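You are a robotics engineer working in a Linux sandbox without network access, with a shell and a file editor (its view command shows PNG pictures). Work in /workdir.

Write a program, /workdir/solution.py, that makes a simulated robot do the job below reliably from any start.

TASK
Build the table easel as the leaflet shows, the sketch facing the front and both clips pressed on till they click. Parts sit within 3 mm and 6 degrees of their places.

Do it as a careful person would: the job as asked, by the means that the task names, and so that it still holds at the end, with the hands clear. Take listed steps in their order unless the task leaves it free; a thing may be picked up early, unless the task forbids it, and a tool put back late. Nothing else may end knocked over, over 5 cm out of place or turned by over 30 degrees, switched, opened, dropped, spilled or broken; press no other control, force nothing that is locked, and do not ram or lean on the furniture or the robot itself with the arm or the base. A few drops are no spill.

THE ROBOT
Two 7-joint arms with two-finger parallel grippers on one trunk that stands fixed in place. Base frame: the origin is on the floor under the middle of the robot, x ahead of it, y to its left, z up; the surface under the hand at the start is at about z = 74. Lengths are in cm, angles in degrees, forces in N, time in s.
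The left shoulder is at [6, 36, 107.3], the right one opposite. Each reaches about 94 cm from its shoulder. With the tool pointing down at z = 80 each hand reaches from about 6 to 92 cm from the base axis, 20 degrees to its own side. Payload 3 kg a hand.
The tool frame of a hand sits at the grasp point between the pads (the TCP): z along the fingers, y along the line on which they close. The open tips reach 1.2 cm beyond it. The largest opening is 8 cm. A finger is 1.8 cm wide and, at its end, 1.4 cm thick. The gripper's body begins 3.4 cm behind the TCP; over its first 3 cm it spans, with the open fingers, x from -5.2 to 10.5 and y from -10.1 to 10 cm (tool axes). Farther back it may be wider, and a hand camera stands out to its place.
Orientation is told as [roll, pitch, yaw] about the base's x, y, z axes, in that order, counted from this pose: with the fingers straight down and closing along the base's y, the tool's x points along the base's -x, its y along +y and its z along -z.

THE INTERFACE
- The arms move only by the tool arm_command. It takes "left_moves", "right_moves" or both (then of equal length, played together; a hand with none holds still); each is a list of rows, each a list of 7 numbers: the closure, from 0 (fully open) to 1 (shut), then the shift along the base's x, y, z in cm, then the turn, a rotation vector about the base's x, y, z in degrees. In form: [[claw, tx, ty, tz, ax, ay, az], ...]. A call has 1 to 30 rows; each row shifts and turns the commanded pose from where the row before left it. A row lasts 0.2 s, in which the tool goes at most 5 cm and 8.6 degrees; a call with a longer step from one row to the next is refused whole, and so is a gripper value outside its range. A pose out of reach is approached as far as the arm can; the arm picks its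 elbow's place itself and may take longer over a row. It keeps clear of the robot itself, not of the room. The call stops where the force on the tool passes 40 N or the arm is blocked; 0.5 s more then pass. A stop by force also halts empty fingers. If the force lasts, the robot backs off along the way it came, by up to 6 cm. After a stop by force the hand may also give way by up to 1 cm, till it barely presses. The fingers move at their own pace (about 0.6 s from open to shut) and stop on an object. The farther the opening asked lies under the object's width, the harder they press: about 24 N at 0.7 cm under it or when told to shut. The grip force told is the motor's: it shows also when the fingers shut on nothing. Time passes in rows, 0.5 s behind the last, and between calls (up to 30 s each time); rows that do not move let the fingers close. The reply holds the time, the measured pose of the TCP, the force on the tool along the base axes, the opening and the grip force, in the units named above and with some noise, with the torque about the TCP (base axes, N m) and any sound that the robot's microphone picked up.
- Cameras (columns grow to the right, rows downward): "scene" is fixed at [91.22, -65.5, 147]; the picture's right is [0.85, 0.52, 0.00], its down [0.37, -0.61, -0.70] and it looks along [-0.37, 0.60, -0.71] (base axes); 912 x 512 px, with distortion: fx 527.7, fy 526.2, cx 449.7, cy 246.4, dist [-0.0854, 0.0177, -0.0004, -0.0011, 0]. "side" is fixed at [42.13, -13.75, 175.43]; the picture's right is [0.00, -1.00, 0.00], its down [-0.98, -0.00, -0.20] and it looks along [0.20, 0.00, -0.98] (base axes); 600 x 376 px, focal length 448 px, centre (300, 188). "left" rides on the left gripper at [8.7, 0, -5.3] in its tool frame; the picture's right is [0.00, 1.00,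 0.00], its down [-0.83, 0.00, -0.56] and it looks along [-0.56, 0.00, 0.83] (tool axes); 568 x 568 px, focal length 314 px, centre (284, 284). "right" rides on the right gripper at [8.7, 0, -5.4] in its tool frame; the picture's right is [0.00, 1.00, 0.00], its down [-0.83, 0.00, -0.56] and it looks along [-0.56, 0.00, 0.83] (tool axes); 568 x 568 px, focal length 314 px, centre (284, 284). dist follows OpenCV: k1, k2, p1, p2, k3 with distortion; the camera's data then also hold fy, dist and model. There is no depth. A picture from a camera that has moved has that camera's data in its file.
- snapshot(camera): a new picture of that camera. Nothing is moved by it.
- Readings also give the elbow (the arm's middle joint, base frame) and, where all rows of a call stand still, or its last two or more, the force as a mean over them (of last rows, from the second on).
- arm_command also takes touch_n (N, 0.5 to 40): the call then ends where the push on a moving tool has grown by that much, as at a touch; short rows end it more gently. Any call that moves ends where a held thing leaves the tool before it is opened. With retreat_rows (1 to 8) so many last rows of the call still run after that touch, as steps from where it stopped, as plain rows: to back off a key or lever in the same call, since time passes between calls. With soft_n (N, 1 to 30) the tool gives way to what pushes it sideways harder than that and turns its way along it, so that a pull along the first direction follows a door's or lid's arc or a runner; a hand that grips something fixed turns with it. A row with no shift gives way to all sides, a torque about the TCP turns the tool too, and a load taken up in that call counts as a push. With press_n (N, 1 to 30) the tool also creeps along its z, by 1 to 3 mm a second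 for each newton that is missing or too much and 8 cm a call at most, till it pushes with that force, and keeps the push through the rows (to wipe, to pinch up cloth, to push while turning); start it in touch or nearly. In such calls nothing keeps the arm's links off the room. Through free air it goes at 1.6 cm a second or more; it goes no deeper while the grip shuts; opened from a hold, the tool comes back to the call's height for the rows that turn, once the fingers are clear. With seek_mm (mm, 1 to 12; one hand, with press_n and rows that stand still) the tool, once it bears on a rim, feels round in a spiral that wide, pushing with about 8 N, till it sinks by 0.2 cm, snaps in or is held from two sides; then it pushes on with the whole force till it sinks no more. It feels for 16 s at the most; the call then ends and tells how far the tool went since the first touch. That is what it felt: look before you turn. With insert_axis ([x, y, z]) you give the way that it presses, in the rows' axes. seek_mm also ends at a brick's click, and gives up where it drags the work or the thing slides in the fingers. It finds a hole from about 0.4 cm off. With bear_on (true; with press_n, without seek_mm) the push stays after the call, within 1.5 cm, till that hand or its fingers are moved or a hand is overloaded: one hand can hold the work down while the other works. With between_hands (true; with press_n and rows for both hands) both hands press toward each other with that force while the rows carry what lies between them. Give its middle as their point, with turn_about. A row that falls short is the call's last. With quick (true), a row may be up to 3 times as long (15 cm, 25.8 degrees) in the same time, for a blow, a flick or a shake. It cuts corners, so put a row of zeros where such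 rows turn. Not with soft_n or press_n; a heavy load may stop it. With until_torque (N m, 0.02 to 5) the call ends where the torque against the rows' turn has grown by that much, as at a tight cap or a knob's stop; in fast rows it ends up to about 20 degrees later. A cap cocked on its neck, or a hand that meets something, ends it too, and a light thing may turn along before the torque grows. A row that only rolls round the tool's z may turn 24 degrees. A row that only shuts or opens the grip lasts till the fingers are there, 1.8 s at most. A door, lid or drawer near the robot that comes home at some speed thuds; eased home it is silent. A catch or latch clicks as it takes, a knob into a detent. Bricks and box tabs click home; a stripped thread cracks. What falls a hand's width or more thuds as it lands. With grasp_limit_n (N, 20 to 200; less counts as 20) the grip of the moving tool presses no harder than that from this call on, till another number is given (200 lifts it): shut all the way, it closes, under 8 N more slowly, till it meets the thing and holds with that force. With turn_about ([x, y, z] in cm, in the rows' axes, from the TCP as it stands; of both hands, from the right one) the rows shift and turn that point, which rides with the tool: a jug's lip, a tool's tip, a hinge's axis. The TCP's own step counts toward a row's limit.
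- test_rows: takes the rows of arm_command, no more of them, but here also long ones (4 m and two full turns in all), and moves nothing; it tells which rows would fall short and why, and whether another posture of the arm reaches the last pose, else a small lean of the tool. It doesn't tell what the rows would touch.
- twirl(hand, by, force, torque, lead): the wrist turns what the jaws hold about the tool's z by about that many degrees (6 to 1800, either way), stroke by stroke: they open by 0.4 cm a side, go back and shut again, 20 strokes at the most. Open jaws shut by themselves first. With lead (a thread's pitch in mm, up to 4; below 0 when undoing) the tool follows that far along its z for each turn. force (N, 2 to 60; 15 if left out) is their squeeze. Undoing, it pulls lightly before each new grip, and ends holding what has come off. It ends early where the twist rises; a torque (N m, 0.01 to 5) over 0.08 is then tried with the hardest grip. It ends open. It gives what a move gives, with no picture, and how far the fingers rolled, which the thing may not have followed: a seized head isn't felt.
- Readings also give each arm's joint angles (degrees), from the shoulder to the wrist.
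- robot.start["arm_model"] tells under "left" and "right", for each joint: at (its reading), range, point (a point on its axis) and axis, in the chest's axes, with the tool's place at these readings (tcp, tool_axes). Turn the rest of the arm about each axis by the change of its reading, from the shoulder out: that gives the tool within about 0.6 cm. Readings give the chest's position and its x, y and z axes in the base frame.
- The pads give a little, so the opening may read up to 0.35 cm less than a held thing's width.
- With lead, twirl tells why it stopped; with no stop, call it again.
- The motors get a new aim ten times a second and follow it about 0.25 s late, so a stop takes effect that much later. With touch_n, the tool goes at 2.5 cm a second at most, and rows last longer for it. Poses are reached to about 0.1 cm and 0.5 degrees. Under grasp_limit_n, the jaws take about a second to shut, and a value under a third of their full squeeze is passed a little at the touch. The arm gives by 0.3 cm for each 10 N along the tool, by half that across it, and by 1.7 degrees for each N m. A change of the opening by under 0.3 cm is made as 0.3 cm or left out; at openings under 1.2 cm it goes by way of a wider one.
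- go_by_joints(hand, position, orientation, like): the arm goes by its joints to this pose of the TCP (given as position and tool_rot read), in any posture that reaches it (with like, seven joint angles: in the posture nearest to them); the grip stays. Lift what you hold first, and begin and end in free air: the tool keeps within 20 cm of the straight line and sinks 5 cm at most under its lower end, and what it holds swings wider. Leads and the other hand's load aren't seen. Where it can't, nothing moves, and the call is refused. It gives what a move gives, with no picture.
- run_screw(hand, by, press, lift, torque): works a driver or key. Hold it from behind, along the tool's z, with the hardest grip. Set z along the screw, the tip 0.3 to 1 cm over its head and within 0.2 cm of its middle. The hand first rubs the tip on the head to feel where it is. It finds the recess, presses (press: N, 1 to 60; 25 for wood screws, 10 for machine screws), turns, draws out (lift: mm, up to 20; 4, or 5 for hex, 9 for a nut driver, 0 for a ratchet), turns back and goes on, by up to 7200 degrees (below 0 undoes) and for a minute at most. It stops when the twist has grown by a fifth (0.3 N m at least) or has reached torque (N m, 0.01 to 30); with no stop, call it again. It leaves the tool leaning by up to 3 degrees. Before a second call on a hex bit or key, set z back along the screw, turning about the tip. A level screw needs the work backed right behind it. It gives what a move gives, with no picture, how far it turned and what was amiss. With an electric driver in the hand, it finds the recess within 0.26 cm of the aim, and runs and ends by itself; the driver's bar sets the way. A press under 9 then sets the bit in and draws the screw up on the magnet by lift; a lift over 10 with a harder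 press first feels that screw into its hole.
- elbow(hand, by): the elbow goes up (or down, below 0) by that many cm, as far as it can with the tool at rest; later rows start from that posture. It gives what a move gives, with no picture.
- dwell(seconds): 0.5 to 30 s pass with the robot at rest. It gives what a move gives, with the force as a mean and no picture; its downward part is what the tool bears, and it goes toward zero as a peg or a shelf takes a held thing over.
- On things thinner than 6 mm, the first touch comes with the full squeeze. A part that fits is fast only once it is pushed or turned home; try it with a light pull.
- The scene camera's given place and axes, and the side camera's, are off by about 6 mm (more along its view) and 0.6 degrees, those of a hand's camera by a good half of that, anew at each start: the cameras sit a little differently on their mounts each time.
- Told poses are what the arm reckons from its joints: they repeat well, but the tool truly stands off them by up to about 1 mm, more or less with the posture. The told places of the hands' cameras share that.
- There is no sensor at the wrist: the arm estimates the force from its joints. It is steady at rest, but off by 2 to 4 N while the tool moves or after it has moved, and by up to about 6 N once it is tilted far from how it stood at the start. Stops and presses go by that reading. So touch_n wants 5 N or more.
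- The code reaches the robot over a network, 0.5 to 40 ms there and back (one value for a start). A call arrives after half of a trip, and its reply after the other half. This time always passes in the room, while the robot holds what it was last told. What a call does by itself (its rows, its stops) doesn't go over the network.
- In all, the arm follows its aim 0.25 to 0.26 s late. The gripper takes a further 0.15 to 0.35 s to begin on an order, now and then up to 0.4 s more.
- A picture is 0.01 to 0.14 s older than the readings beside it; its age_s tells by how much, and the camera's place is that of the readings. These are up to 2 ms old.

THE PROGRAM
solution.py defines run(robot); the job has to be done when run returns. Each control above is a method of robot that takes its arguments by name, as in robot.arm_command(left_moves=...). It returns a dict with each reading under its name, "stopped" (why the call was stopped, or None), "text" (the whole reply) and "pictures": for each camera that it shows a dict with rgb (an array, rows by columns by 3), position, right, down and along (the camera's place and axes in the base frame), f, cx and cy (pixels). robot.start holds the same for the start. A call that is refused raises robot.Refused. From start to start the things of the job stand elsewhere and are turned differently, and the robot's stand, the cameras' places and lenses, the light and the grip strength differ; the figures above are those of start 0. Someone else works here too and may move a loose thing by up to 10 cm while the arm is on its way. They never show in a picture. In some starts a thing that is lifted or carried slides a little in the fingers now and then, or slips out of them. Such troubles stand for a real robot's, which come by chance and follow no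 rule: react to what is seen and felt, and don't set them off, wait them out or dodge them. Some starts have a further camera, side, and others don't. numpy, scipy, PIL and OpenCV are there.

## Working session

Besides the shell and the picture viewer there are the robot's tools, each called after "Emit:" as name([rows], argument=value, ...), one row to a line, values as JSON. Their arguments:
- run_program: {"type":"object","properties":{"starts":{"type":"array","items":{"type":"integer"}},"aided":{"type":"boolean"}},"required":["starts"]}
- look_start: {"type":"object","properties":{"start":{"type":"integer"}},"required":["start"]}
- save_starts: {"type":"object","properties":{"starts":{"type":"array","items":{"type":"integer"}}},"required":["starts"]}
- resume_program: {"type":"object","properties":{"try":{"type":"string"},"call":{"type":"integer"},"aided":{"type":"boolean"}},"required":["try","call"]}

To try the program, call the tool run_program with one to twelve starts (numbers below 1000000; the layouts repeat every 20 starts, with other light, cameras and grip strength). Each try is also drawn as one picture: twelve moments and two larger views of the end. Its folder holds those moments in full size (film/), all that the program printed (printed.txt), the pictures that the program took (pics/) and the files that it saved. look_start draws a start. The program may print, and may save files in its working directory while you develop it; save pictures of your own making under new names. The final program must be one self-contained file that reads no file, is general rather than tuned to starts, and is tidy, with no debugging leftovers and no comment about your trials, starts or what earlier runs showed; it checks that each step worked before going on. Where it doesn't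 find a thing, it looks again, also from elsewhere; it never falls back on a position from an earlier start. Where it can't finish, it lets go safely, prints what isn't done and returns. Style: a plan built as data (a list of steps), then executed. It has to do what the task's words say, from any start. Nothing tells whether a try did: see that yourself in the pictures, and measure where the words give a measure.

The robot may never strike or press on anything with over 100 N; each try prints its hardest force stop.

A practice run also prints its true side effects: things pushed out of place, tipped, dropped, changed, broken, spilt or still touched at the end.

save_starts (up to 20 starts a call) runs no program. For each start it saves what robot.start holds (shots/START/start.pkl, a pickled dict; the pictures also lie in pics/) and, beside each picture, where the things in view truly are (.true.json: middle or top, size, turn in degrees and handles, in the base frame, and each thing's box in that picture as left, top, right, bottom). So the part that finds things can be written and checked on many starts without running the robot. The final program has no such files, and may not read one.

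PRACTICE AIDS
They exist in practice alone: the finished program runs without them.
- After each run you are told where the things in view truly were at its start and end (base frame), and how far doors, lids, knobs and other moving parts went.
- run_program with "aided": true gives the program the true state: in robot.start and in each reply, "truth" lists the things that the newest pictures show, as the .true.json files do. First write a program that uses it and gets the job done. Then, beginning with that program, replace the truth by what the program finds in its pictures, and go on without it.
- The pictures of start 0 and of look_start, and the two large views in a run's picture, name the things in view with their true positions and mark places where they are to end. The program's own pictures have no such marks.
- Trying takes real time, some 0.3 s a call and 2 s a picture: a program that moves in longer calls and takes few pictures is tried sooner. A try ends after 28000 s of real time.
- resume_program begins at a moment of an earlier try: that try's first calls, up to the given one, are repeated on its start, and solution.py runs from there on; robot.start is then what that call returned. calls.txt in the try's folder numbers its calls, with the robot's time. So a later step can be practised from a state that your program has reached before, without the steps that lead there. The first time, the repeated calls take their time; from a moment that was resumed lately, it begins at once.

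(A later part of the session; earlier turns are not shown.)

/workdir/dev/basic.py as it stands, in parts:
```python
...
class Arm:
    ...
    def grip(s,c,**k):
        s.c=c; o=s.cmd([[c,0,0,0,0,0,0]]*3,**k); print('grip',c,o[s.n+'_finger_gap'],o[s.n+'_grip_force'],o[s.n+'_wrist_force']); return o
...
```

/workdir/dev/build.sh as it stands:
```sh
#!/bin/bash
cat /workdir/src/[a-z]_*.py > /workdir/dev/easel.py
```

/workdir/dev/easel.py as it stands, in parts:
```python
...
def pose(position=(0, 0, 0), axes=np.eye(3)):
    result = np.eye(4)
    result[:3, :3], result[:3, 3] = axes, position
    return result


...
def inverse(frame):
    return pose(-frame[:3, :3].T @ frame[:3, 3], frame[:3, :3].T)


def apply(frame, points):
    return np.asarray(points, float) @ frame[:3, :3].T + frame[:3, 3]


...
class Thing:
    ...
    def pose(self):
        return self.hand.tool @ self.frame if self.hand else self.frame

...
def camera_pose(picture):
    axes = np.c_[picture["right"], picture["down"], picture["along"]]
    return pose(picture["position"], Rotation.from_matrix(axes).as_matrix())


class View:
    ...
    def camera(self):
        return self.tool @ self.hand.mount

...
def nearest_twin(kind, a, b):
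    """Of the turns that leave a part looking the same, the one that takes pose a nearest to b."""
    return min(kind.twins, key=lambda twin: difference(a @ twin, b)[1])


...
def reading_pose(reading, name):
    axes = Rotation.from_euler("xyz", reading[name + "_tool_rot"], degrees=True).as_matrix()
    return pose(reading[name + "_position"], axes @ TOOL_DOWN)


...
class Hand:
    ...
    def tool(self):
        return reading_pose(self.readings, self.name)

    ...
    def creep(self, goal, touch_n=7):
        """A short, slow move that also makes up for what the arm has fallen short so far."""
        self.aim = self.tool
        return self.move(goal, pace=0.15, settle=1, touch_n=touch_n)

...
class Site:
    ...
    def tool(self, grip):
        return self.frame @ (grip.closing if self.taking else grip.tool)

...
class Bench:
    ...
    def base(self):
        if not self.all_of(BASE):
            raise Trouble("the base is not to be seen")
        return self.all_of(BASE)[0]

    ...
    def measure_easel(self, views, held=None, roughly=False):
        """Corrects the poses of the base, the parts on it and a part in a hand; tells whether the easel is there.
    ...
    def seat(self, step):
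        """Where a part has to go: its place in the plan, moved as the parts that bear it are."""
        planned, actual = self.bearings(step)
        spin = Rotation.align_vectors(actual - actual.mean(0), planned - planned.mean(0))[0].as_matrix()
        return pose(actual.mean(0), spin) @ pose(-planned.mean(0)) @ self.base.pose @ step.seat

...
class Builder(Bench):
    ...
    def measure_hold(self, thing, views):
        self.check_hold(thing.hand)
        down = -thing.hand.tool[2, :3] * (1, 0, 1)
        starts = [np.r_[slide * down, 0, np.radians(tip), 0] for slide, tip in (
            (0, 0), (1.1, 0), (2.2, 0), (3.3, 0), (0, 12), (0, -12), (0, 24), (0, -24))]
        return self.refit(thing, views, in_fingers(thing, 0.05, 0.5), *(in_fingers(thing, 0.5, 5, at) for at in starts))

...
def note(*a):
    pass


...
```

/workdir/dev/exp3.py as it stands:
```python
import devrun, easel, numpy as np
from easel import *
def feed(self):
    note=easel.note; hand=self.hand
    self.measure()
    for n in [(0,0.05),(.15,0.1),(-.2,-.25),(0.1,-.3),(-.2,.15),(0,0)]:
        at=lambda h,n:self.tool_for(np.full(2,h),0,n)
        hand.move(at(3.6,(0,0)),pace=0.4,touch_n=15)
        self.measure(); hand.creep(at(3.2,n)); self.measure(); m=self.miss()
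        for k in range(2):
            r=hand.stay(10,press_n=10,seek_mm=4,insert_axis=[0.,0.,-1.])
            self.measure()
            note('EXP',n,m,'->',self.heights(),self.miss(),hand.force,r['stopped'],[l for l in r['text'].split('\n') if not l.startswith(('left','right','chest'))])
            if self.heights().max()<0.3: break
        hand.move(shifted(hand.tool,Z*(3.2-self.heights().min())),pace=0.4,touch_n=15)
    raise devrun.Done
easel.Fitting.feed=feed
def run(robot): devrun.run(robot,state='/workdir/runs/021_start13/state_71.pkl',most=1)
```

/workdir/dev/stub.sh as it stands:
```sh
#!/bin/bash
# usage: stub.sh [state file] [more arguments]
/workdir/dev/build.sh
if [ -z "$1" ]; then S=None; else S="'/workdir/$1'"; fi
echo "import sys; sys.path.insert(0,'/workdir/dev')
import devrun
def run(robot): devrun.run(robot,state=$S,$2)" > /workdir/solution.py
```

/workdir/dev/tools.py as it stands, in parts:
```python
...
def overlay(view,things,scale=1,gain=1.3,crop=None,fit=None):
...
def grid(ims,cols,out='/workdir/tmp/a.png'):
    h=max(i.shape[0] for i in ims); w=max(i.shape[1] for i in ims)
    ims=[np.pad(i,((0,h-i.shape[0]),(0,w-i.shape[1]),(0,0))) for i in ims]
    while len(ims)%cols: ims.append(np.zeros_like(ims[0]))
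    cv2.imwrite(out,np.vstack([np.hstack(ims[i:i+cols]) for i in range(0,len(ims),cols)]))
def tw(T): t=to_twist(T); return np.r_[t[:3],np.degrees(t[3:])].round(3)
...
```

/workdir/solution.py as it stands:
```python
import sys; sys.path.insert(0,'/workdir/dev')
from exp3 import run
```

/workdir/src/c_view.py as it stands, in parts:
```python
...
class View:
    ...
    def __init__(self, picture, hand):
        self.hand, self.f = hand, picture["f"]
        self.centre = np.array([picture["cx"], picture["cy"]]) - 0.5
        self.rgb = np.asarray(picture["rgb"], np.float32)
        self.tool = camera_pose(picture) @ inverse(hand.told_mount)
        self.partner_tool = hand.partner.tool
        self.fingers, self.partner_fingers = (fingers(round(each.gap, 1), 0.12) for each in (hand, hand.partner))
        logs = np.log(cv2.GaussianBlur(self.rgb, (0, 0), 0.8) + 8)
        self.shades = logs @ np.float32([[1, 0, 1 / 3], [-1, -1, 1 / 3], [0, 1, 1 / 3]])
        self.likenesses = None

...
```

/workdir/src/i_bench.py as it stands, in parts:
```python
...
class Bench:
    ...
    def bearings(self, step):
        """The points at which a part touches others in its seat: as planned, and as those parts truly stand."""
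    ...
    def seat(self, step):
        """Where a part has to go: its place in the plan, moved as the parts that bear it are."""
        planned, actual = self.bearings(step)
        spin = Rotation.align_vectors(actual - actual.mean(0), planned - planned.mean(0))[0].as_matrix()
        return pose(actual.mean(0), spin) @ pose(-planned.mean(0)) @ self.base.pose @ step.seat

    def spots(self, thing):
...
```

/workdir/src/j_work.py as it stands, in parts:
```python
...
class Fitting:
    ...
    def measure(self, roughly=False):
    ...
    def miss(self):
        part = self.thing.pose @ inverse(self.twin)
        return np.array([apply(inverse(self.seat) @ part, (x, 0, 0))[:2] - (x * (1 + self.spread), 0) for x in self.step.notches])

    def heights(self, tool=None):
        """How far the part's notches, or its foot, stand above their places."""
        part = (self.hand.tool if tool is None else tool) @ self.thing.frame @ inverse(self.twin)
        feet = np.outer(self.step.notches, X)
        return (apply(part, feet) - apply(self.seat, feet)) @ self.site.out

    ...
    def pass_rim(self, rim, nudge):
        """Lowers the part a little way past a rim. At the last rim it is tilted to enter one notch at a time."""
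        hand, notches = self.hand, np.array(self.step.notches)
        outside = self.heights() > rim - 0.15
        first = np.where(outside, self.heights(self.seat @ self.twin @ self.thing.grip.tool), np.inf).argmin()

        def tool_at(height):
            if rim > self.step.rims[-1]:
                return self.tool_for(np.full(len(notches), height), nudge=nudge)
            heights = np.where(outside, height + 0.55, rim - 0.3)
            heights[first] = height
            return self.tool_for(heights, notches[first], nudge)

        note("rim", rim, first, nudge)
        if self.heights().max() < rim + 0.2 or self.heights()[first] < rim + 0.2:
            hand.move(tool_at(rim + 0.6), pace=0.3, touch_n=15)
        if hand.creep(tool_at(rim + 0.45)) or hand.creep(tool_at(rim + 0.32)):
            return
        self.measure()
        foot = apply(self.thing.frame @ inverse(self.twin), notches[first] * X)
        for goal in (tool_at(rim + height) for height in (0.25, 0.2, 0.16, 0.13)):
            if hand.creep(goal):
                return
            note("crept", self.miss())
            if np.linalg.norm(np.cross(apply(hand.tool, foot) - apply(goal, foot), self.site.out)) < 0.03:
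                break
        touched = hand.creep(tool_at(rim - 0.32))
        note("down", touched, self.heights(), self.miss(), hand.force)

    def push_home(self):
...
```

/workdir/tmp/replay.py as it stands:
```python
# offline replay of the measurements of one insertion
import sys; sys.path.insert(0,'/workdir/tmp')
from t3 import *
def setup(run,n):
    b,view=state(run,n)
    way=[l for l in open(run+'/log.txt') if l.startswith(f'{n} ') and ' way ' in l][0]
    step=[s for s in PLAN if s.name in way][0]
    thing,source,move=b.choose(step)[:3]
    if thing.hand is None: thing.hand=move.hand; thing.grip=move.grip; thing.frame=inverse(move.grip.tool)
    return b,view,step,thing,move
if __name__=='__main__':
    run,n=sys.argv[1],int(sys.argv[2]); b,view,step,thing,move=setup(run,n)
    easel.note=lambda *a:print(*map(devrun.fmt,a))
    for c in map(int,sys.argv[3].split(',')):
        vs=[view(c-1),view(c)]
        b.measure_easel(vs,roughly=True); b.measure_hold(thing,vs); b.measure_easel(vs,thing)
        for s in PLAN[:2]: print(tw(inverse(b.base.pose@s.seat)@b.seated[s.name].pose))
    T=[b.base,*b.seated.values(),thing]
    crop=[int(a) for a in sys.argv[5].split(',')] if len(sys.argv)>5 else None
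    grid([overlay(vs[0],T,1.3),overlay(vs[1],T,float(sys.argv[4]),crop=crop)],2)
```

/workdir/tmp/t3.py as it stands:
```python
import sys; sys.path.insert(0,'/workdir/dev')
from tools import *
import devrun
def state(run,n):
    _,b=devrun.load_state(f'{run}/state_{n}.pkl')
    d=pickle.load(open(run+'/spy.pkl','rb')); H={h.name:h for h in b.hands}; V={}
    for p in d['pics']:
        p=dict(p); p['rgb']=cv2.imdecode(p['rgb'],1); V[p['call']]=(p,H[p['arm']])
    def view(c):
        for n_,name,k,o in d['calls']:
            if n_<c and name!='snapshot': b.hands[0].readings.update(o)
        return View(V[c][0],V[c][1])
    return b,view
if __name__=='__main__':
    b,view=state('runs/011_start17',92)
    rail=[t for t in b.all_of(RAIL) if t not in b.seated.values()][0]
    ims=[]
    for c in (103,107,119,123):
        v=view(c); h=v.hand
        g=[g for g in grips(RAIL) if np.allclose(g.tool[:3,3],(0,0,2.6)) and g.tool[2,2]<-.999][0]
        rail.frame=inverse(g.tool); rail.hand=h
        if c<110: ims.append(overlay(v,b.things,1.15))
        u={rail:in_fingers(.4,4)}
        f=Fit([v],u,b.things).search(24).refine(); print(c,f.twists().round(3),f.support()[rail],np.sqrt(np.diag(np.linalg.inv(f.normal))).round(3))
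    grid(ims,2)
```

```bash
cd /workdir; cp runs/021_start13/state_71.pkl runs/025_start13/; grep -n "" runs/025_start13/log.txt | sed -n 8,24p | cut -c1-150; cat > tmp/t8.py <<'E'
import sys; sys.path.insert(0,'/workdir/tmp')
from replay import *
b,view,step,thing,move=setup('runs/025_start13',71)
easel.note=lambda *a:print(*map(devrun.fmt,a))
ims=[]
for c in (87,91,94,97,100):
    vs=[view(c-1),view(c)]
    b.measure_easel(vs,roughly=c==87); b.measure_hold(thing,vs); b.measure_easel(vs,thing)
    print(tw(inverse(b.seat(step))@thing.pose@nearest_twin(RAIL,thing.pose,b.seat(step))), tw(thing.frame@thing.grip.tool))
    for s in PLAN[:2]: print('  ',tw(inverse(b.base.pose@s.seat)@b.seated[s.name].pose))
    print('  cam in seat',tw(inverse(b.seat(step))@vs[0].camera()))
    if c>=97: ims.append(overlay(vs[0],b.things,4,crop=(190,120,360,400)))
grid(ims,2)
E
python3 tmp/t8.py
```

```text
8:83 139s at [18.68 18.55] [[0.05 -0.18] [0.03 -0.16]] 0.03
9:85 147s watcher [2.01 37.58 16.42] 45.53
10:87 147s measure si 0.96/218 si 0.88/101 ba 0.77/429 [-0.02 0.07 -0.07]
11:87 147s measure si 0.96/218 si 0.89/101 ba 0.76/429 ra 0.94/202 [0.01 -0.02 -0.04]
12:87 147s at [18.71 18.6] [[0.16 -0.15] [0.16 -0.15]] 0
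13:91 154s measure si 0.75/159 si 0.88/32 ba 0.72/347 ra 0.93/168 [0.01 0.06 -0.02]
14:91 154s at [3.59 3.65] [[-0.05 0.05] [-0.05 0.06]] 0
15:94 155s measure si 0.78/160 si 0.84/32 ba 0.74/347 ra 0.96/170 [0.02 0.06 -0.02]
16:94 155s at [3.6 3.65] [[-0.05 0.05] [-0.04 0.06]] 0
17:97 156s measure si 0.79/152 si 0.84/31 ba 0.72/291 ra 0.96/164 [0.02 0.05 -0.01]
18:97 156s at [3.22 3.16] [[-0.01 0.04] [-0.02 0.05]] 0
19:98 162s heard (the right tool went since the first touch: [0.06, -0.15, -1.4]) (stopped text t the right tool went since the first touch stopped in
20:100 162s measure si 0.91/167 si 0.92/48 ba 0.67/252 ra 0.91/169 [0 0.07 -0.03]
21:100 162s at [0.09 -0.01] [[-0.03 -0.15] [-0.02 -0.14]] 0
22:100 162s EXP (0 0.05) [[-0.01 0.04] [-0.02 0.05]] -> [0.09 -0.01] [[-0.03 -0.15] [-0.02 -0.14]] [-0.3 -0.1 1.7] stopped in row 10 (right hand): it 
23:104 166s measure si 0.76/160 si 0.91/32 ba 0.75/291 ra 0.91/170 [0.02 0.05 -0.01]
24:104 166s at [3.68 3.63] [[0.01 0.11] [0.02 0.1]] -0.01
measure si 0.94/222 si 0.90/101 ba 0.79/430 [-0.02 0.07 -0.07]
measure si 0.96/218 si 0.89/101 ba 0.79/430 ra 0.95/204 [0.01 -0.02 -0.04]
[ 0.173 -0.147 18.658 -0.084  0.533 -0.004] [ 0.025 -0.105 -0.123 -0.217  0.499 -0.028]
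   [ 0.002 -0.034 -0.017  0.054 -0.016 -0.03 ]
   [ 0.006 -0.019  0.024  0.009  0.001  0.133]
  cam in seat [ -9.236   0.207  25.703 107.539 107.68   32.668]
measure si 0.73/161 si 0.84/32 ba 0.73/348 [0.01 0.06 -0.02]
measure si 0.74/160 si 0.88/32 ba 0.74/348 ra 0.92/173 [0.01 -0.02 -0.01]
[-0.046  0.056  3.626 -0.17  -0.225  0.051] [ 0.03  -0.108 -0.126 -0.223  0.541  0.046]
   [-0.014 -0.05   0.029  0.031  0.529  0.157]
   [-0.001  0.019 -0.    -0.096 -0.084  0.011]
  cam in seat [ -9.549   0.396  10.518 106.911 107.238  33.356]
measure si 0.75/161 si 0.84/32 ba 0.75/347 [0.02 0.07 -0.01]
measure si 0.76/161 si 0.84/32 ba 0.76/345 ra 0.94/173 [0.01 -0.02 -0.01]
[-0.045  0.058  3.632 -0.225 -0.161  0.029] [ 0.03  -0.108 -0.125 -0.212  0.529  0.046]
   [-0.026 -0.055  0.037 -0.001  0.701  0.112]
   [-0.002  0.016 -0.    -0.082  0.051  0.025]
  cam in seat [ -9.54    0.407  10.536 106.963 107.253  33.243]
measure si 0.78/154 si 0.84/31 ba 0.73/289 [0.02 0.06 0]
measure si 0.78/153 si 0.86/28 ba 0.69/289 ra 0.95/170 [0.01 -0.01 -0.01]
[-0.015  0.034  3.197  0.123  0.32  -0.075] [ 0.027 -0.109 -0.112 -0.219  0.563  0.052]
   [-0.054 -0.056  0.019 -0.01   0.772 -0.22 ]
   [ 0.002  0.01  -0.    -0.042  0.058 -0.014]
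  cam in seat [ -9.46    0.331  10.215 107.573 107.414  33.219]
measure si 0.92/168 si 0.94/48 ba 0.68/252 [0 0.07 -0.03]
measure si 0.91/168 si 0.91/47 ba 0.67/252 ra 0.91/170 [0.01 0 -0.01]
[-0.026 -0.145  0.036 -0.05   0.584  0.019] [ 0.029 -0.109 -0.128 -0.252  0.797  0.059]
   [ 0.     0.032  0.039 -0.028  0.233  0.23 ]
   [ 0.     0.019 -0.    -0.022 -0.324 -0.046]
  cam in seat [ -9.444   0.178   7.024 107.324 107.535  32.911]
```

View /workdir/tmp/a.png

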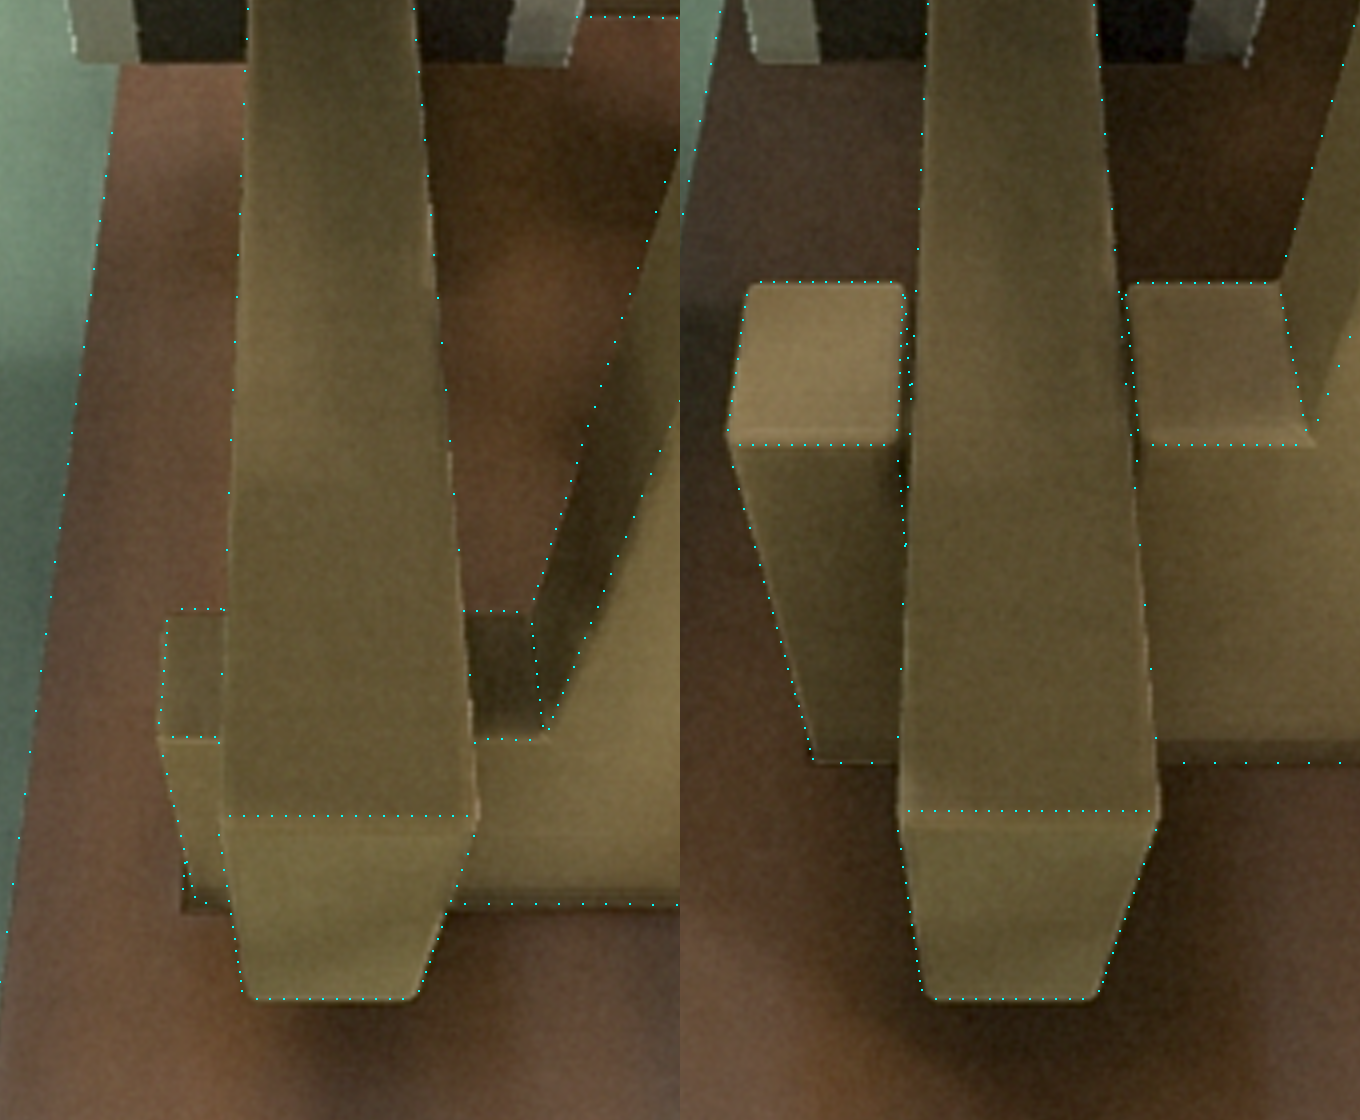

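```bash
cd /workdir; cat > tmp/t9.py <<'E'
import sys; sys.path.insert(0,'/workdir/tmp')
from t3 import *
b,view=state('runs/025_start13',71)
d=pickle.load(open('runs/025_start13/spy.pkl','rb'))
for p in d['pics'][:22]:
    v=view(p['call']); print(p['call'],v.hand.name,tw(inverse(v.hand.tool)@v.tool),round(v.hand.gap,2),p.get('age_s'))
for h in b.hands: print(tw(h.told_mount),tw(inverse(h.told_mount)@h.mount))
print({k:v for k,v in p.items() if k!='rgb'})
E
python3 tmp/t9.py
```

```text
74 right [-0.006  0.182  0.007 -0.001 -0.053 -0.072] 2.45 0.018
77 right [-0.043  0.172  0.01   0.001 -0.033 -0.012] 2.45 0.043
83 right [ 0.026  0.155  0.021  0.066  0.045 -0.028] 0.88 0.026
86 right [ 0.026  0.162  0.031  0.067  0.041 -0.078] 0.85 0.029
87 left [ 0.006  0.048  0.05  -0.088  0.081 -0.033] 7.99 0.046
90 right [ 0.024  0.154  0.042  0.019 -0.002 -0.036] 0.85 0.039
91 left [ 0.013  0.044  0.043 -0.095  0.078 -0.028] 7.99 0.033
93 right [ 0.024  0.153  0.043  0.011  0.001 -0.028] 0.85 0.034
94 left [ 0.013  0.044  0.043 -0.095  0.078 -0.028] 7.99 0.042
96 right [ 0.027  0.123  0.017 -0.014 -0.009  0.001] 0.85 0.032
97 left [ 0.006  0.049  0.05  -0.096  0.081 -0.031] 7.99 0.049
99 right [ 0.014  0.134  0.04   0.076  0.001 -0.003] 0.85 0.041
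100 left [ 0.006  0.037  0.04  -0.099  0.079 -0.024] 7.99 0.025
103 right [ 0.035  0.113  0.036 -0.015 -0.01  -0.04 ] 0.85 0.043
104 left [ 0.006  0.039  0.041 -0.097  0.083 -0.032] 7.99 0.027
106 right [ 0.011  0.119  0.016 -0.005  0.026 -0.001] 0.85 0.018
107 left [ 0.013  0.044  0.043 -0.095  0.078 -0.028] 7.99 0.035
109 right [ 0.04   0.118  0.006  0.074 -0.038  0.026] 0.88 0.026
110 left [ 0.013  0.044  0.043 -0.095  0.078 -0.028] 7.99 0.02
112 right [ 0.042  0.118  0.01   0.067 -0.032  0.013] 0.85 0.014
113 left [-0.001  0.042  0.047 -0.092  0.083 -0.028] 7.99 0.031
116 right [ 0.007  0.141  0.006  0.052 -0.011 -0.015] 0.85 0.029
[  8.661   0.005  -5.395 -26.788 -26.812  86.965] [-0.195 -0.003 -0.164 -0.107 -0.061  0.216]
[  8.7    -0.11   -5.46  -26.826 -26.745  87.015] [ 0.167 -0.152 -0.011 -0.093 -0.212  0.084]
{'position': array([ 44.64, -19.68,  86.31]), 'right': array([-0.9777,  0.2099, -0.0005]), 'down': array([0.1575, 0.7356, 0.6589]), 'along': array([ 0.1387,  0.6441, -0.7523]), 'f': 314.4, 'cx': 284.0, 'cy': 284.0, 'age_s': 0.029, 'arm': 'right', 'tag': '116 ', 'truth': None, 'gap': 0.85, 'call': 116}
```

```bash
cd /workdir; cat > tmp/t9.py <<'E'
import sys; sys.path.insert(0,'/workdir/tmp')
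from t3 import *
for run in ('021_start13','021_start2','021_start5','021_start0'):
    d=pickle.load(open(f'runs/{run}/spy.pkl','rb')); print(run,list(d['start_pics']))
    for h in ('left','right'):
        print(h,'start',tw(inverse(reading_pose(d['start'],h))@camera_pose(d['start_pics'][h])) if h in d['start_pics'] else None)
        last=dict(d['start']); M=[]; pics={p['call']:p for p in d['pics']}
        for n,name,k,o in d['calls']:
            if name!='snapshot': last.update(o); lk=k
            elif k['camera']==h: M.append(np.r_[n,tw(inverse(reading_pose(last,h))@camera_pose(pics[n]))])
        M=np.array(M); print('  first',M[0]); print('  med',np.median(M,0).round(3),'sd',M.std(0).round(3)); print('  y',M[:24,2].round(2))
print(d['calls'][0][3]); print(d['calls'][2][3]['text'])
E
python3 tmp/t9.py
```

```text
021_start13 ['scene', 'right', 'left', 'side']
left start [  8.671   0.025  -5.385 -26.794 -26.77   86.943]
  first [  1.      8.661   0.005  -5.395 -26.788 -26.812  86.965]
  med [151.      8.685  -0.009  -5.382 -26.802 -26.8    86.96 ] sd [91.997  0.018  0.018  0.014  0.034  0.031  0.035]
  y [ 0.    0.01  0.02 -0.02  0.04 -0.02 -0.01 -0.02  0.02 -0.03  0.01 -0.02 -0.01  0.01 -0.    0.02 -0.01  0.01 -0.03  0.01 -0.01 -0.01 -0.03  0.02]
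right start [  8.69   -0.09   -5.45  -26.831 -26.751  86.968]
  first [  2.      8.7    -0.11   -5.46  -26.826 -26.745  87.015]
  med [124.5     8.71    0.032  -5.439 -26.808 -26.796  86.956] sd [73.189  0.03   0.042  0.02   0.035  0.046  0.028]
  y [-0.11 -0.05 -0.05  0.03 -0.06  0.07  0.08 -0.02 -0.06 -0.05 -0.08 -0.05  0.04  0.07  0.04  0.01  0.04 -0.    0.01  0.05  0.03  0.02  0.03  0.02]
021_start2 ['scene', 'right', 'left', 'side']
left start [  8.65    0.     -5.38  -26.829 -26.795  87.095]
  first [  1.      8.64   -0.01   -5.39  -26.827 -26.812  87.115]
  med [144.      8.658   0.002  -5.379 -26.758 -26.786  87.142] sd [86.192  0.017  0.015  0.015  0.044  0.04   0.031]
  y [-0.01 -0.01 -0.01  0.01 -0.01 -0.    0.01  0.01  0.03 -0.02 -0.   -0.02  0.03 -0.01  0.04  0.03 -0.    0.02 -0.01  0.   -0.01  0.02 -0.02 -0.  ]
right start [  8.61    0.015  -5.4   -26.885 -26.801  87.131]
  first [  2.      8.61    0.005  -5.4   -26.891 -26.798  87.155]
  med [263.      8.631  -0.015  -5.401 -26.818 -26.866  87.118] sd [108.963   0.021   0.032   0.02    0.042   0.058   0.041]
  y [ 0.    0.02  0.05 -0.03  0.06  0.02  0.04 -0.01  0.04 -0.03 -0.06 -0.03 -0.04 -0.03 -0.04 -0.02 -0.02 -0.03  0.02  0.02  0.02 -0.04  0.07  0.  ]
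021_start5 ['scene', 'right', 'left', 'side']
left start [  8.691  -0.01   -5.355 -26.862 -26.751  87.065]
  first [  1.      8.671  -0.03   -5.365 -26.883 -26.782  87.057]
  med [351.5     8.663  -0.001  -5.384 -26.812 -26.781  87.049] sd [175.95    0.021   0.018   0.018   0.041   0.045   0.032]
  y [-0.03 -0.02 -0.    0.01  0.02 -0.05 -0.03  0.02  0.01 -0.02  0.   -0.04  0.02  0.03  0.02  0.02  0.02  0.   -0.01  0.02  0.02  0.02  0.    0.  ]
right start [  8.58   -0.04   -5.42  -26.85  -26.79   87.023]
  first [  2.      8.58   -0.03   -5.42  -26.874 -26.798  87.057]
  med [431.      8.66   -0.044  -5.434 -26.805 -26.822  87.028] sd [239.97    0.029   0.035   0.02    0.047   0.046   0.042]
  y [-0.03 -0.02  0.   -0.06  0.02 -0.08 -0.07 -0.04 -0.02 -0.05 -0.05 -0.05 -0.05 -0.08 -0.05 -0.07 -0.06 -0.06 -0.06 -0.02 -0.08 -0.04 -0.07 -0.06]
021_start0 ['scene', 'right', 'left', 'side']
left start [  8.66   -0.005  -5.37  -26.879 -26.838  87.057]
  first [  1.      8.65   -0.005  -5.38  -26.877 -26.838  87.097]
  med [110.      8.66    0.     -5.38  -26.799 -26.791  87.099] sd [105.206   0.019   0.018   0.016   0.07    0.055   0.032]
  y [-0.   -0.02 -0.02 -0.01 -0.02  0.02  0.01  0.04 -0.02  0.02 -0.    0.02  0.   -0.    0.    0.03  0.01  0.01  0.01 -0.02 -0.02 -0.03 -0.   -0.  ]
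right start [  8.63   -0.025  -5.435 -26.855 -26.828  87.088]
  first [  2.      8.64   -0.045  -5.425 -26.838 -26.85   87.128]
  med [232.      8.645   0.006  -5.423 -26.841 -26.778  87.097] sd [87.261  0.031  0.037  0.019  0.054  0.066  0.048]
  y [-0.04 -0.01  0.01 -0.01  0.01  0.06  0.04  0.01  0.04 -0.02 -0.06 -0.02 -0.05 -0.03 -0.01  0.02  0.04  0.01  0.02 -0.02 -0.03 -0.03 -0.01  0.04]
{'stopped': None, 'text': 'taken', 'taken': ''}
t: 1.3
left_position: [55.44, 18.87, 113.04]
left_tool_rot: [-0.1, -0.1, 0.2]
left_wrist_force: [0.5, 0.5, -1.4]
left_torque: [-0.08, -0.02, -0.17]
left_finger_gap: 7.99
left_grip_force: 0.0
left_joint angles: [14.2, -6.5, 4.7, 117.2, 0.6, 69.1, 18.8]
left_elbow: [10.3, 34.18, 139.59]
right_position: [46.76, -29.36, 102.74]
right_tool_rot: [0.0, 0.1, 0.1]
right_wrist_force: [1.2, -0.7, 1.3]
right_torque: [0.17, 0.16, 0.1]
right_finger_gap: 7.99
right_grip_force: 0.0
right_joint angles: [4.6, -20.3, 4.6, 146.9, 2.0, 53.5, 7.6]
right_elbow: [2.7, -35.6, 139.79]
left joints allow a turn about the tool's z of: [230.0, -100.0]
chest position: [0.0, 0.01, 107.3]
chest axes: [[1.0, 0.0, -0.0001], [0.0, 1.0, 0.0], [0.0001, 0.0, 1.0]]
```

```bash
cd /workdir; python3 - <<'E'
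import re
def sub(f,a,b,n=1):
    s=open(f).read(); assert s.count(a)>=1,(f,a); open(f,'w').write(s.replace(a,b) if n==0 else s.replace(a,b,n))
sub('src/c_view.py','''        self.tool = camera_pose(picture) @ inverse(hand.told_mount)
''','''        self.tool = pose(hand.tool[:3, 3], (camera_pose(picture) @ inverse(hand.told_mount))[:3, :3])
''')
sub('src/i_bench.py','''        planned, actual = self.bearings(step)
        spin =''','''        planned, actual = self.bearings(step)
        if not len(planned):
            return self.base.pose @ step.seat
        spin =''')
sub('src/j_work.py','''        note("rim", rim, first, nudge)
        if self.heights().max() < rim + 0.2 or self.heights()[first] < rim + 0.2:
            hand.move(tool_at(rim + 0.6), pace=0.3, touch_n=15)
        if hand.creep(tool_at(rim + 0.45)) or hand.creep(tool_at(rim + 0.32)):
            return
        self.measure()
        foot = apply(self.thing.frame @ inverse(self.twin), notches[first] * X)
        for goal in (tool_at(rim + height) for height in (0.25, 0.2, 0.16, 0.13)):
            if hand.creep(goal):
                return
            note("crept", self.miss())
            if np.linalg.norm(np.cross(apply(hand.tool, foot) - apply(goal, foot), self.site.out)) < 0.03:
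                break
        touched = hand.creep(tool_at(rim - 0.32))
        note("down", touched, self.heights(), self.miss(), hand.force)
''','''        note("rim", rim, first, nudge)
        if self.heights()[first] < rim + 0.6:
            hand.move(tool_at(rim + 0.8), pace=0.3, touch_n=15)
        for height in (0.6, 0.4, 0.2, -0.35):
            touched = hand.creep(tool_at(rim + height))
            note("down", height, touched, self.heights(), self.miss(), hand.force)
            if touched:
                break
''')
sub('src/j_work.py','height + 0.55','height + 0.5')
E
grep "====" runs/021_start2/log.txt runs/021_start5/log.txt runs/021_start8/log.txt | cut -c1-60; grep -v "^[0-9]* [0-9]*s \(measure\|seeking\)" runs/021_start2/log.txt | sed -n '/^336/,$p' | head -12 | cut -c1-200
```

```text
runs/021_start2/log.txt:20 23s ==== left side
runs/021_start2/log.txt:46 78s ==== right side
runs/021_start2/log.txt:70 107s ==== low rail
runs/021_start2/log.txt:100 158s ==== low rail
runs/021_start2/log.txt:109 177s ==== low rail
runs/021_start2/log.txt:136 210s ==== top rail
runs/021_start2/log.txt:168 250s ==== ledge
runs/021_start2/log.txt:200 289s ==== board
runs/021_start2/log.txt:223 319s ==== left clip
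runs/021_start2/log.txt:247 358s ==== right clip
runs/021_start2/log.txt:281 410s ==== left clip
runs/021_start2/log.txt:305 446s ==== right clip
runs/021_start2/log.txt:336 493s ==== cup
runs/021_start5/log.txt:20 23s ==== left side
runs/021_start5/log.txt:45 75s ==== right side
runs/021_start5/log.txt:69 107s ==== low rail
runs/021_start5/log.txt:182 254s ==== top rail
runs/021_start5/log.txt:307 384s ==== top rail
runs/021_start5/log.txt:347 428s ==== ledge
runs/021_start5/log.txt:379 479s ==== ledge
runs/021_start5/log.txt:411 538s ==== ledge
runs/021_start5/log.txt:443 597s ==== ledge
runs/021_start5/log.txt:475 658s ==== ledge
runs/021_start5/log.txt:507 718s ==== ledge
runs/021_start5/log.txt:565 802s ==== board
runs/021_start5/log.txt:588 835s ==== left clip
runs/021_start5/log.txt:621 882s ==== left clip
runs/021_start5/log.txt:655 938s ==== left clip
runs/021_start5/log.txt:680 982s ==== right clip
runs/021_start5/log.txt:710 1024s ==== cup
runs/021_start8/log.txt:20 23s ==== left side
runs/021_start8/log.txt:51 80s ==== right side
runs/021_start8/log.txt:85 119s ==== low rail
runs/021_start8/log.txt:117 158s ==== top rail
runs/021_start8/log.txt:139 191s ==== ledge
runs/021_start8/log.txt:174 246s ==== ledge
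runs/021_start8/log.txt:188 274s ==== ledge
runs/021_start8/log.txt:226 326s ==== board
runs/021_start8/log.txt:254 371s ==== board
runs/021_start8/log.txt:286 419s ==== board
runs/021_start8/log.txt:347 545s ==== ledge
runs/021_start8/log.txt:365 583s ==== ledge
runs/021_start8/log.txt:385 617s ==== ledge
runs/021_start8/log.txt:405 653s ==== ledge
336 493s refit clip 0.68 0.72 69 [0.34 0.06 0.16] [0.5 -0.81 -0.38]
336 493s released [0.09 0.05 -0.09 -0.19 0.13 -0.17]
336 493s ==== cup
336 493s way cup right [1.1 0 4.6] 3.6 22.29 [70.77 -4.48 74.84] None
338 498s relocate cup 0.91 (0.96 102) [-0.07 0.06 -0.07] [0 0 -0.94]
341 502s relocate cup 0.96 (0.99 167) [0 -0.01 0.09] [0 -0.05 -1.08]
343 504s gripped 3.57 31.2 [1.4 -1.7 -0.1]
349 512s refit cup 1 0.99 460 [0.06 -0.02 -0.04] [-0.09 0.52 -0.33]
352 515s miss [0.02 0.03 1.54 0.11 0.14 0.21] [0.6 -0.8 2.7]
353 519s down False [-0.05 0.01 0.07 0.01 0.14 0.15] [-2.3 -0.9 8]
354 519s refit cup 0.99 0.99 185 [0 0.01 0] [0.09 0.11 -0.03]
354 519s now [-0.05 0.01 0.07 0.13 0.11 0.14]
```

```bash
cd /workdir; dev/stub.sh runs/021_start2/state_223.pkl "most=2"; cat solution.py
```

```text
import sys; sys.path.insert(0,'/workdir/dev')
import devrun
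def run(robot): devrun.run(robot,state='/workdir/runs/021_start2/state_223.pkl',most=2)
```

Emit:
resume_program(try="021_start2", call=223)

```text
start 2: the program ran to its end; ended at 593 s after 189 calls; force stops 0; side effects: ez clip0 is still touched; picture: runs/026_start2/film.png
truly, at the start (base frame, cm): easel base middle [67.9, 4.7, 75.0], turned -92.0 degrees; easel side middle [60.1, 34.2, 82.1], turned -94.0 degrees; easel side middle [59.6, 26.2, 82.1], turned -94.0 degrees; cross rail middle [43.4, 9.0, 75.4], turned -47.0 degrees; cross rail middle [54.1, 2.9, 75.4], turned -94.0 degrees; pencil ledge middle [45.7, -24.9, 75.1], turned -33.0 degrees; drawing board middle [67.4, -23.0, 82.2], turned -89.0 degrees; stump cup middle [86.6, -20.9, 77.0], turned -7.0 degrees; board clip middle [60.2, -19.1, 77.9], turned -89.0 degrees; board clip middle [60.3, -27.1, 77.9], turned -89.0 degrees; slotted rack middle [54.9, 30.5, 74.9], turned -94.0 degrees; board holder middle [63.4, -23.0, 76.0], turned -89.0 degrees; easel leaflet middle [90.6, 13.5, 87.3], turned -94.0 degrees; eraser pack middle [67.0, -42.0, 74.9], turned -83.0 degrees; brown mailer left inner wall middle [49.6, -46.6, 74.1], turned to 0.0 degrees (shut 90.0, open 0.0); brown mailer left wall top middle [49.6, -49.5, 74.1], turned to 0.0 degrees (shut 90.0, open 0.0)
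truly, at the end (base frame, cm): easel base middle [67.9, 4.7, 75.0], turned -92.0 degrees; easel side middle [67.8, 1.2, 82.3], turned -92.0 degrees; easel side middle [68.1, 13.2, 82.3], turned -92.0 degrees; cross rail middle [72.8, 7.0, 78.0], turned -92.0 degrees; cross rail middle [70.2, 7.1, 88.4], turned -92.0 degrees; pencil ledge middle [64.0, 7.4, 78.9], turned -91.0 degrees; drawing board middle [41.9, 43.0, 103.6], turned 0.0 degrees; stump cup middle [86.6, -20.9, 77.0], turned -7.0 degrees; board clip middle [37.8, 43.0, 111.6], turned 0.0 degrees; board clip middle [60.3, -27.1, 77.9], turned -89.0 degrees; brown mailer left front ear middle [41.1, -52.9, 74.1], turned to -0.0 degrees (shut 90.0, open 0.0); brown mailer left inner wall middle [49.6, -46.6, 74.1], turned to 0.0 degrees (shut 90.0, open 0.0); brown mailer left wall top middle [49.6, -49.5, 74.1], turned to 0.0 degrees (shut 90.0, open 0.0); brown mailer left outer wall middle [49.6, -52.5, 74.1], turned to -0.0 degrees (shut 90.0, open 0.0); slotted rack middle [54.9, 30.5, 74.9], turned -94.0 degrees; brown mailer front wall middle [41.1, -64.5, 74.1], turned to 0.0 degrees (shut 90.0, open 0.0)
truly, parts that move: brown mailer left inner wall turns from 90 (shut) to 0 (open) degrees: 0 at the start, 0 to 0 on the way, 0 at the end; brown mailer left wall top turns from 90 (shut) to 0 (open) degrees: 0 at the start, 0 to 0 on the way, 0 at the end; brown mailer left front ear turns from 90 (shut) to 0 (open) degrees: -0 at the start, -0 to -0 on the way, -0 at the end; brown mailer left outer wall turns from 90 (shut) to 0 (open) degrees: -0 at the start, -0 to -0 on the way, -0 at the end; brown mailer front wall turns from 90 (shut) to 0 (open) degrees: 0 at the start, 0 to 0 on the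 way, 0 at the end; brown mailer left back ear turns from 90 (shut) to 0 (open) degrees: 0 at the start, 0 to 0 on the way, 0 at the end; brown mailer left lid wing turns from 90 (shut) to 0 (open) degrees: 0 at the start, 0 to 0 on the way, 0 at the end
```

```bash
cd /workdir; grep -v "^[0-9]* [0-9]*s \(seeking\)" runs/026_start2/log.txt | head -70 | cut -c1-220
```

```text
223 319s ==== left clip
223 319s way left clip left [0 0 2] 1.3 18.59 [69.63 12.67 92.38] None
226 330s relocate clip 0.92 0.94 64 [0.11 -0.11 -0.01] [-0.81 0 -0.7]
229 333s relocate clip 0.88 0.85 98 [0.11 -0.05 -0.02] [-1.03 0 -0.19]
231 335s gripped 1.25 30.8 [-0.7 0.6 1.3]
235 341s measure si 0.96/47 si 0.95/20 ra 1.00/86 ra 0.99/109 le 0.46/57 bo 0.93/158 ba 0.79/193
235 341s refit clip 0.74 (0.82 76) [-0.15 -0.04 -0.03] [-0.14 0.45 -0.11]
235 341s measure si 0.96/47 si 0.91/22 ra 1.00/86 ra 0.99/109 le 0.40/58 bo 0.93/162 ba 0.79/193 cl 0.82/76
235 341s at [7.15] [[0.04 -0.94]] 0
237 347s watcher [16.73 -28.54 3.72] 27.88
239 347s measure si 0.90/62 si 0.95/37 ra 0.99/86 ra 0.99/112 le 0.86/147 bo 0.90/515 ba 0.73/419 [0.02 -0.02 -0.1]
239 347s measure si 0.92/60 si 0.95/37 ra 1.00/86 ra 0.99/111 le 0.85/147 bo 0.90/515 ba 0.73/424 cl 0.74/88 [-0.03 -0.01 0]
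239 347s at [7.11] [[0.06 -0.94]] 0
243 350s measure si 0.91/81 si 0.98/51 ra 1.00/96 ra 0.97/87 le 0.81/243 bo 0.86/516 ba 0.66/483 cl 0.78/87 [0.01 -0.05 -0.12]
243 350s at [2.76] [[-0.03 -0.08]] 0
243 350s rim 1.9 0 [0 0]
244 352s down 0.6 False [2.44] [[0.02 0.04]] [0.3 1.4 2.4]
245 353s down 0.4 False [2.32] [[-0.06 -0.01]] [0.2 1.4 2]
246 354s down 0.2 False [2.12] [[0.02 -0.01]] [0.2 0 1.7]
247 355s down -0.35 False [1.57] [[-0.04 0.02]] [-0.1 -0.3 2.2]
249 355s measure si 0.92/87 si 0.98/49 ra 1.00/141 ra 0.96/75 le 0.77/256 bo 0.86/507 ba 0.64/485 cl 0.80/87 [0 -0.06 -0.1]
249 355s at [1.6] [[-0.06 0]] 0
249 355s rim 0.5 0 [0 0]
250 357s down 0.6 False [1.1] [[0.01 0.01]] [-0.4 -1 1.4]
251 358s down 0.4 False [0.86] [[-0.03 -0.05]] [-0.7 -0.6 1.8]
252 360s down 0.2 False [0.68] [[-0.01 0.03]] [-1.5 0.2 2.3]
253 361s down -0.35 False [0.33] [[0.02 -0.02]] [-0.2 0.3 4.1]
255 361s measure si 0.84/141 si 0.98/44 ra 1.00/139 ra 0.97/77 le 0.82/272 bo 0.82/461 ba 0.64/487 cl 0.61/83 [0.01 -0.02 -0.11]
255 361s at [0.31] [[0.06 -0.01]] 0
257 364s home True [0.27] [[0.02 -0.01]] [-0.2 0.5 1.5]
258 368s pressed 16 False [0.19] [[-0.06 0]] [3.9 1 15.4]
259 371s pressed 30 False [-0.26] [[0.03 -0.02]] [7.5 0.1 30.1]
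260 375s pressed 30 False [-0.26] [[0.05 -0.03]] [7.2 -0.2 30]
261 377s TROUBLE the clip does not click
273 397s measure si 0.82/11 si 0.88/99 ra 0.91/78 ra 0.75/32 le 0.88/160 bo 0.80/406 ba 0.94/478 [0.07 0.04 -0.05]
273 397s review (base (0.94 478)) (rack (0.98 139)) (holder (0.99 745)) (side (0.9 10)) (side (0.87 99)) (board (0.77 395)) (clip (0.97 60)) (ledge (0.89 160)) (rail (0.69 29)) (rail (0.91 78)) (cup (0.87 94))
273 397s ==== left clip
273 397s way left clip left [-0.12 0.04 1.95] 1.3 19 [69.81 12.94 92.43] None
276 405s measure si 0.80/41 si 1.00/18 ra 1.00/123 ra 0.98/112 le 0.66/71 bo 0.46/141 ba 0.67/221
276 405s refit clip 0.62 (0.91 76) [-0.01 0 -0.21] [-0.01 9.33 -0.02]
276 405s measure si 0.85/41 si 1.00/18 ra 1.00/122 ra 0.98/112 le 0.56/70 bo 0.55/130 ba 0.68/218 cl 0.91/77
276 405s at [7.4] [[-0.35 -0.81]] 0
278 412s watcher [13.49 -23.5 3.27] 45.54
280 412s measure si 0.84/57 si 0.97/39 ra 1.00/123 ra 0.97/109 le 0.85/400 bo 0.76/532 ba 0.69/414 [0 -0.06 -0.05]
280 412s measure si 0.86/57 si 0.97/39 ra 1.00/123 ra 0.97/111 le 0.86/402 bo 0.77/532 ba 0.69/419 cl 0.85/92 [-0.02 -0.03 0.01]
280 412s at [7.4] [[-0.42 -0.86]] 0
284 415s measure si 0.89/97 si 0.99/70 ra 1.00/145 ra 0.98/92 le 0.87/545 bo 0.80/601 ba 0.64/464 cl 0.80/93 [0.01 -0.05 -0.08]
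284 415s at [2.66] [[-0.01 0.01]] 0
284 415s rim 1.9 0 [0 0]
285 417s down 0.6 False [2.54] [[-0.02 -0.07]] [-1.1 -0.9 1.7]
286 418s down 0.4 False [2.32] [[0.07 -0.08]] [-1.4 -0.2 1.5]
287 419s down 0.2 False [2.08] [[-0.02 -0.05]] [-1.2 0.2 1.1]
288 421s down -0.35 False [1.5] [[-0.03 0.02]] [-1.3 0.6 1]
290 421s measure si 0.91/160 si 0.97/68 ra 1.00/82 ra 0.93/85 le 0.87/560 bo 0.78/598 ba 0.69/464 cl 0.83/93 [-0.01 -0.02 -0.1]
290 421s at [1.43] [[-0.01 0.02]] 0
290 421s rim 0.5 0 [0 0]
291 422s down 0.6 False [1.13] [[0.05 0.01]] [-0.9 0.8 1.5]
292 424s down 0.4 False [0.93] [[-0.08 -0.06]] [-1.2 0.3 1.8]
293 425s down 0.2 False [0.67] [[0 -0.02]] [-1.2 1 1.3]
294 426s down -0.35 False [0.35] [[0.01 -0.04]] [-0.2 0.1 5.2]
296 426s measure si 0.89/135 si 0.98/52 ra 1.00/67 ra 0.91/67 le 0.86/576 bo 0.77/564 ba 0.71/467 cl 0.75/85 [0 -0.01 -0.12]
296 426s at [0.37] [[0.06 0]] 0
296 426s rim 0.5 0 [0 0]
298 429s down 0.6 False [1.17] [[0 -0.01]] [-1.1 0.9 -1.4]
299 430s down 0.4 False [0.89] [[0.03 0.04]] [-0.9 1.4 -0.3]
300 431s down 0.2 False [0.73] [[-0.02 -0.07]] [-0.8 0.8 -0.2]
301 433s down -0.35 False [0.37] [[0.03 -0.07]] [0 0.8 4.1]
303 433s measure si 0.88/135 si 1.00/51 ra 1.00/67 ra 0.89/66 le 0.87/571 bo 0.78/562 ba 0.70/465 cl 0.79/85 [-0.01 -0.01 -0.12]
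303 433s at [0.37] [[0.01 -0.08]] 0
303 433s rim 0.5 0 [0.06 0]
```

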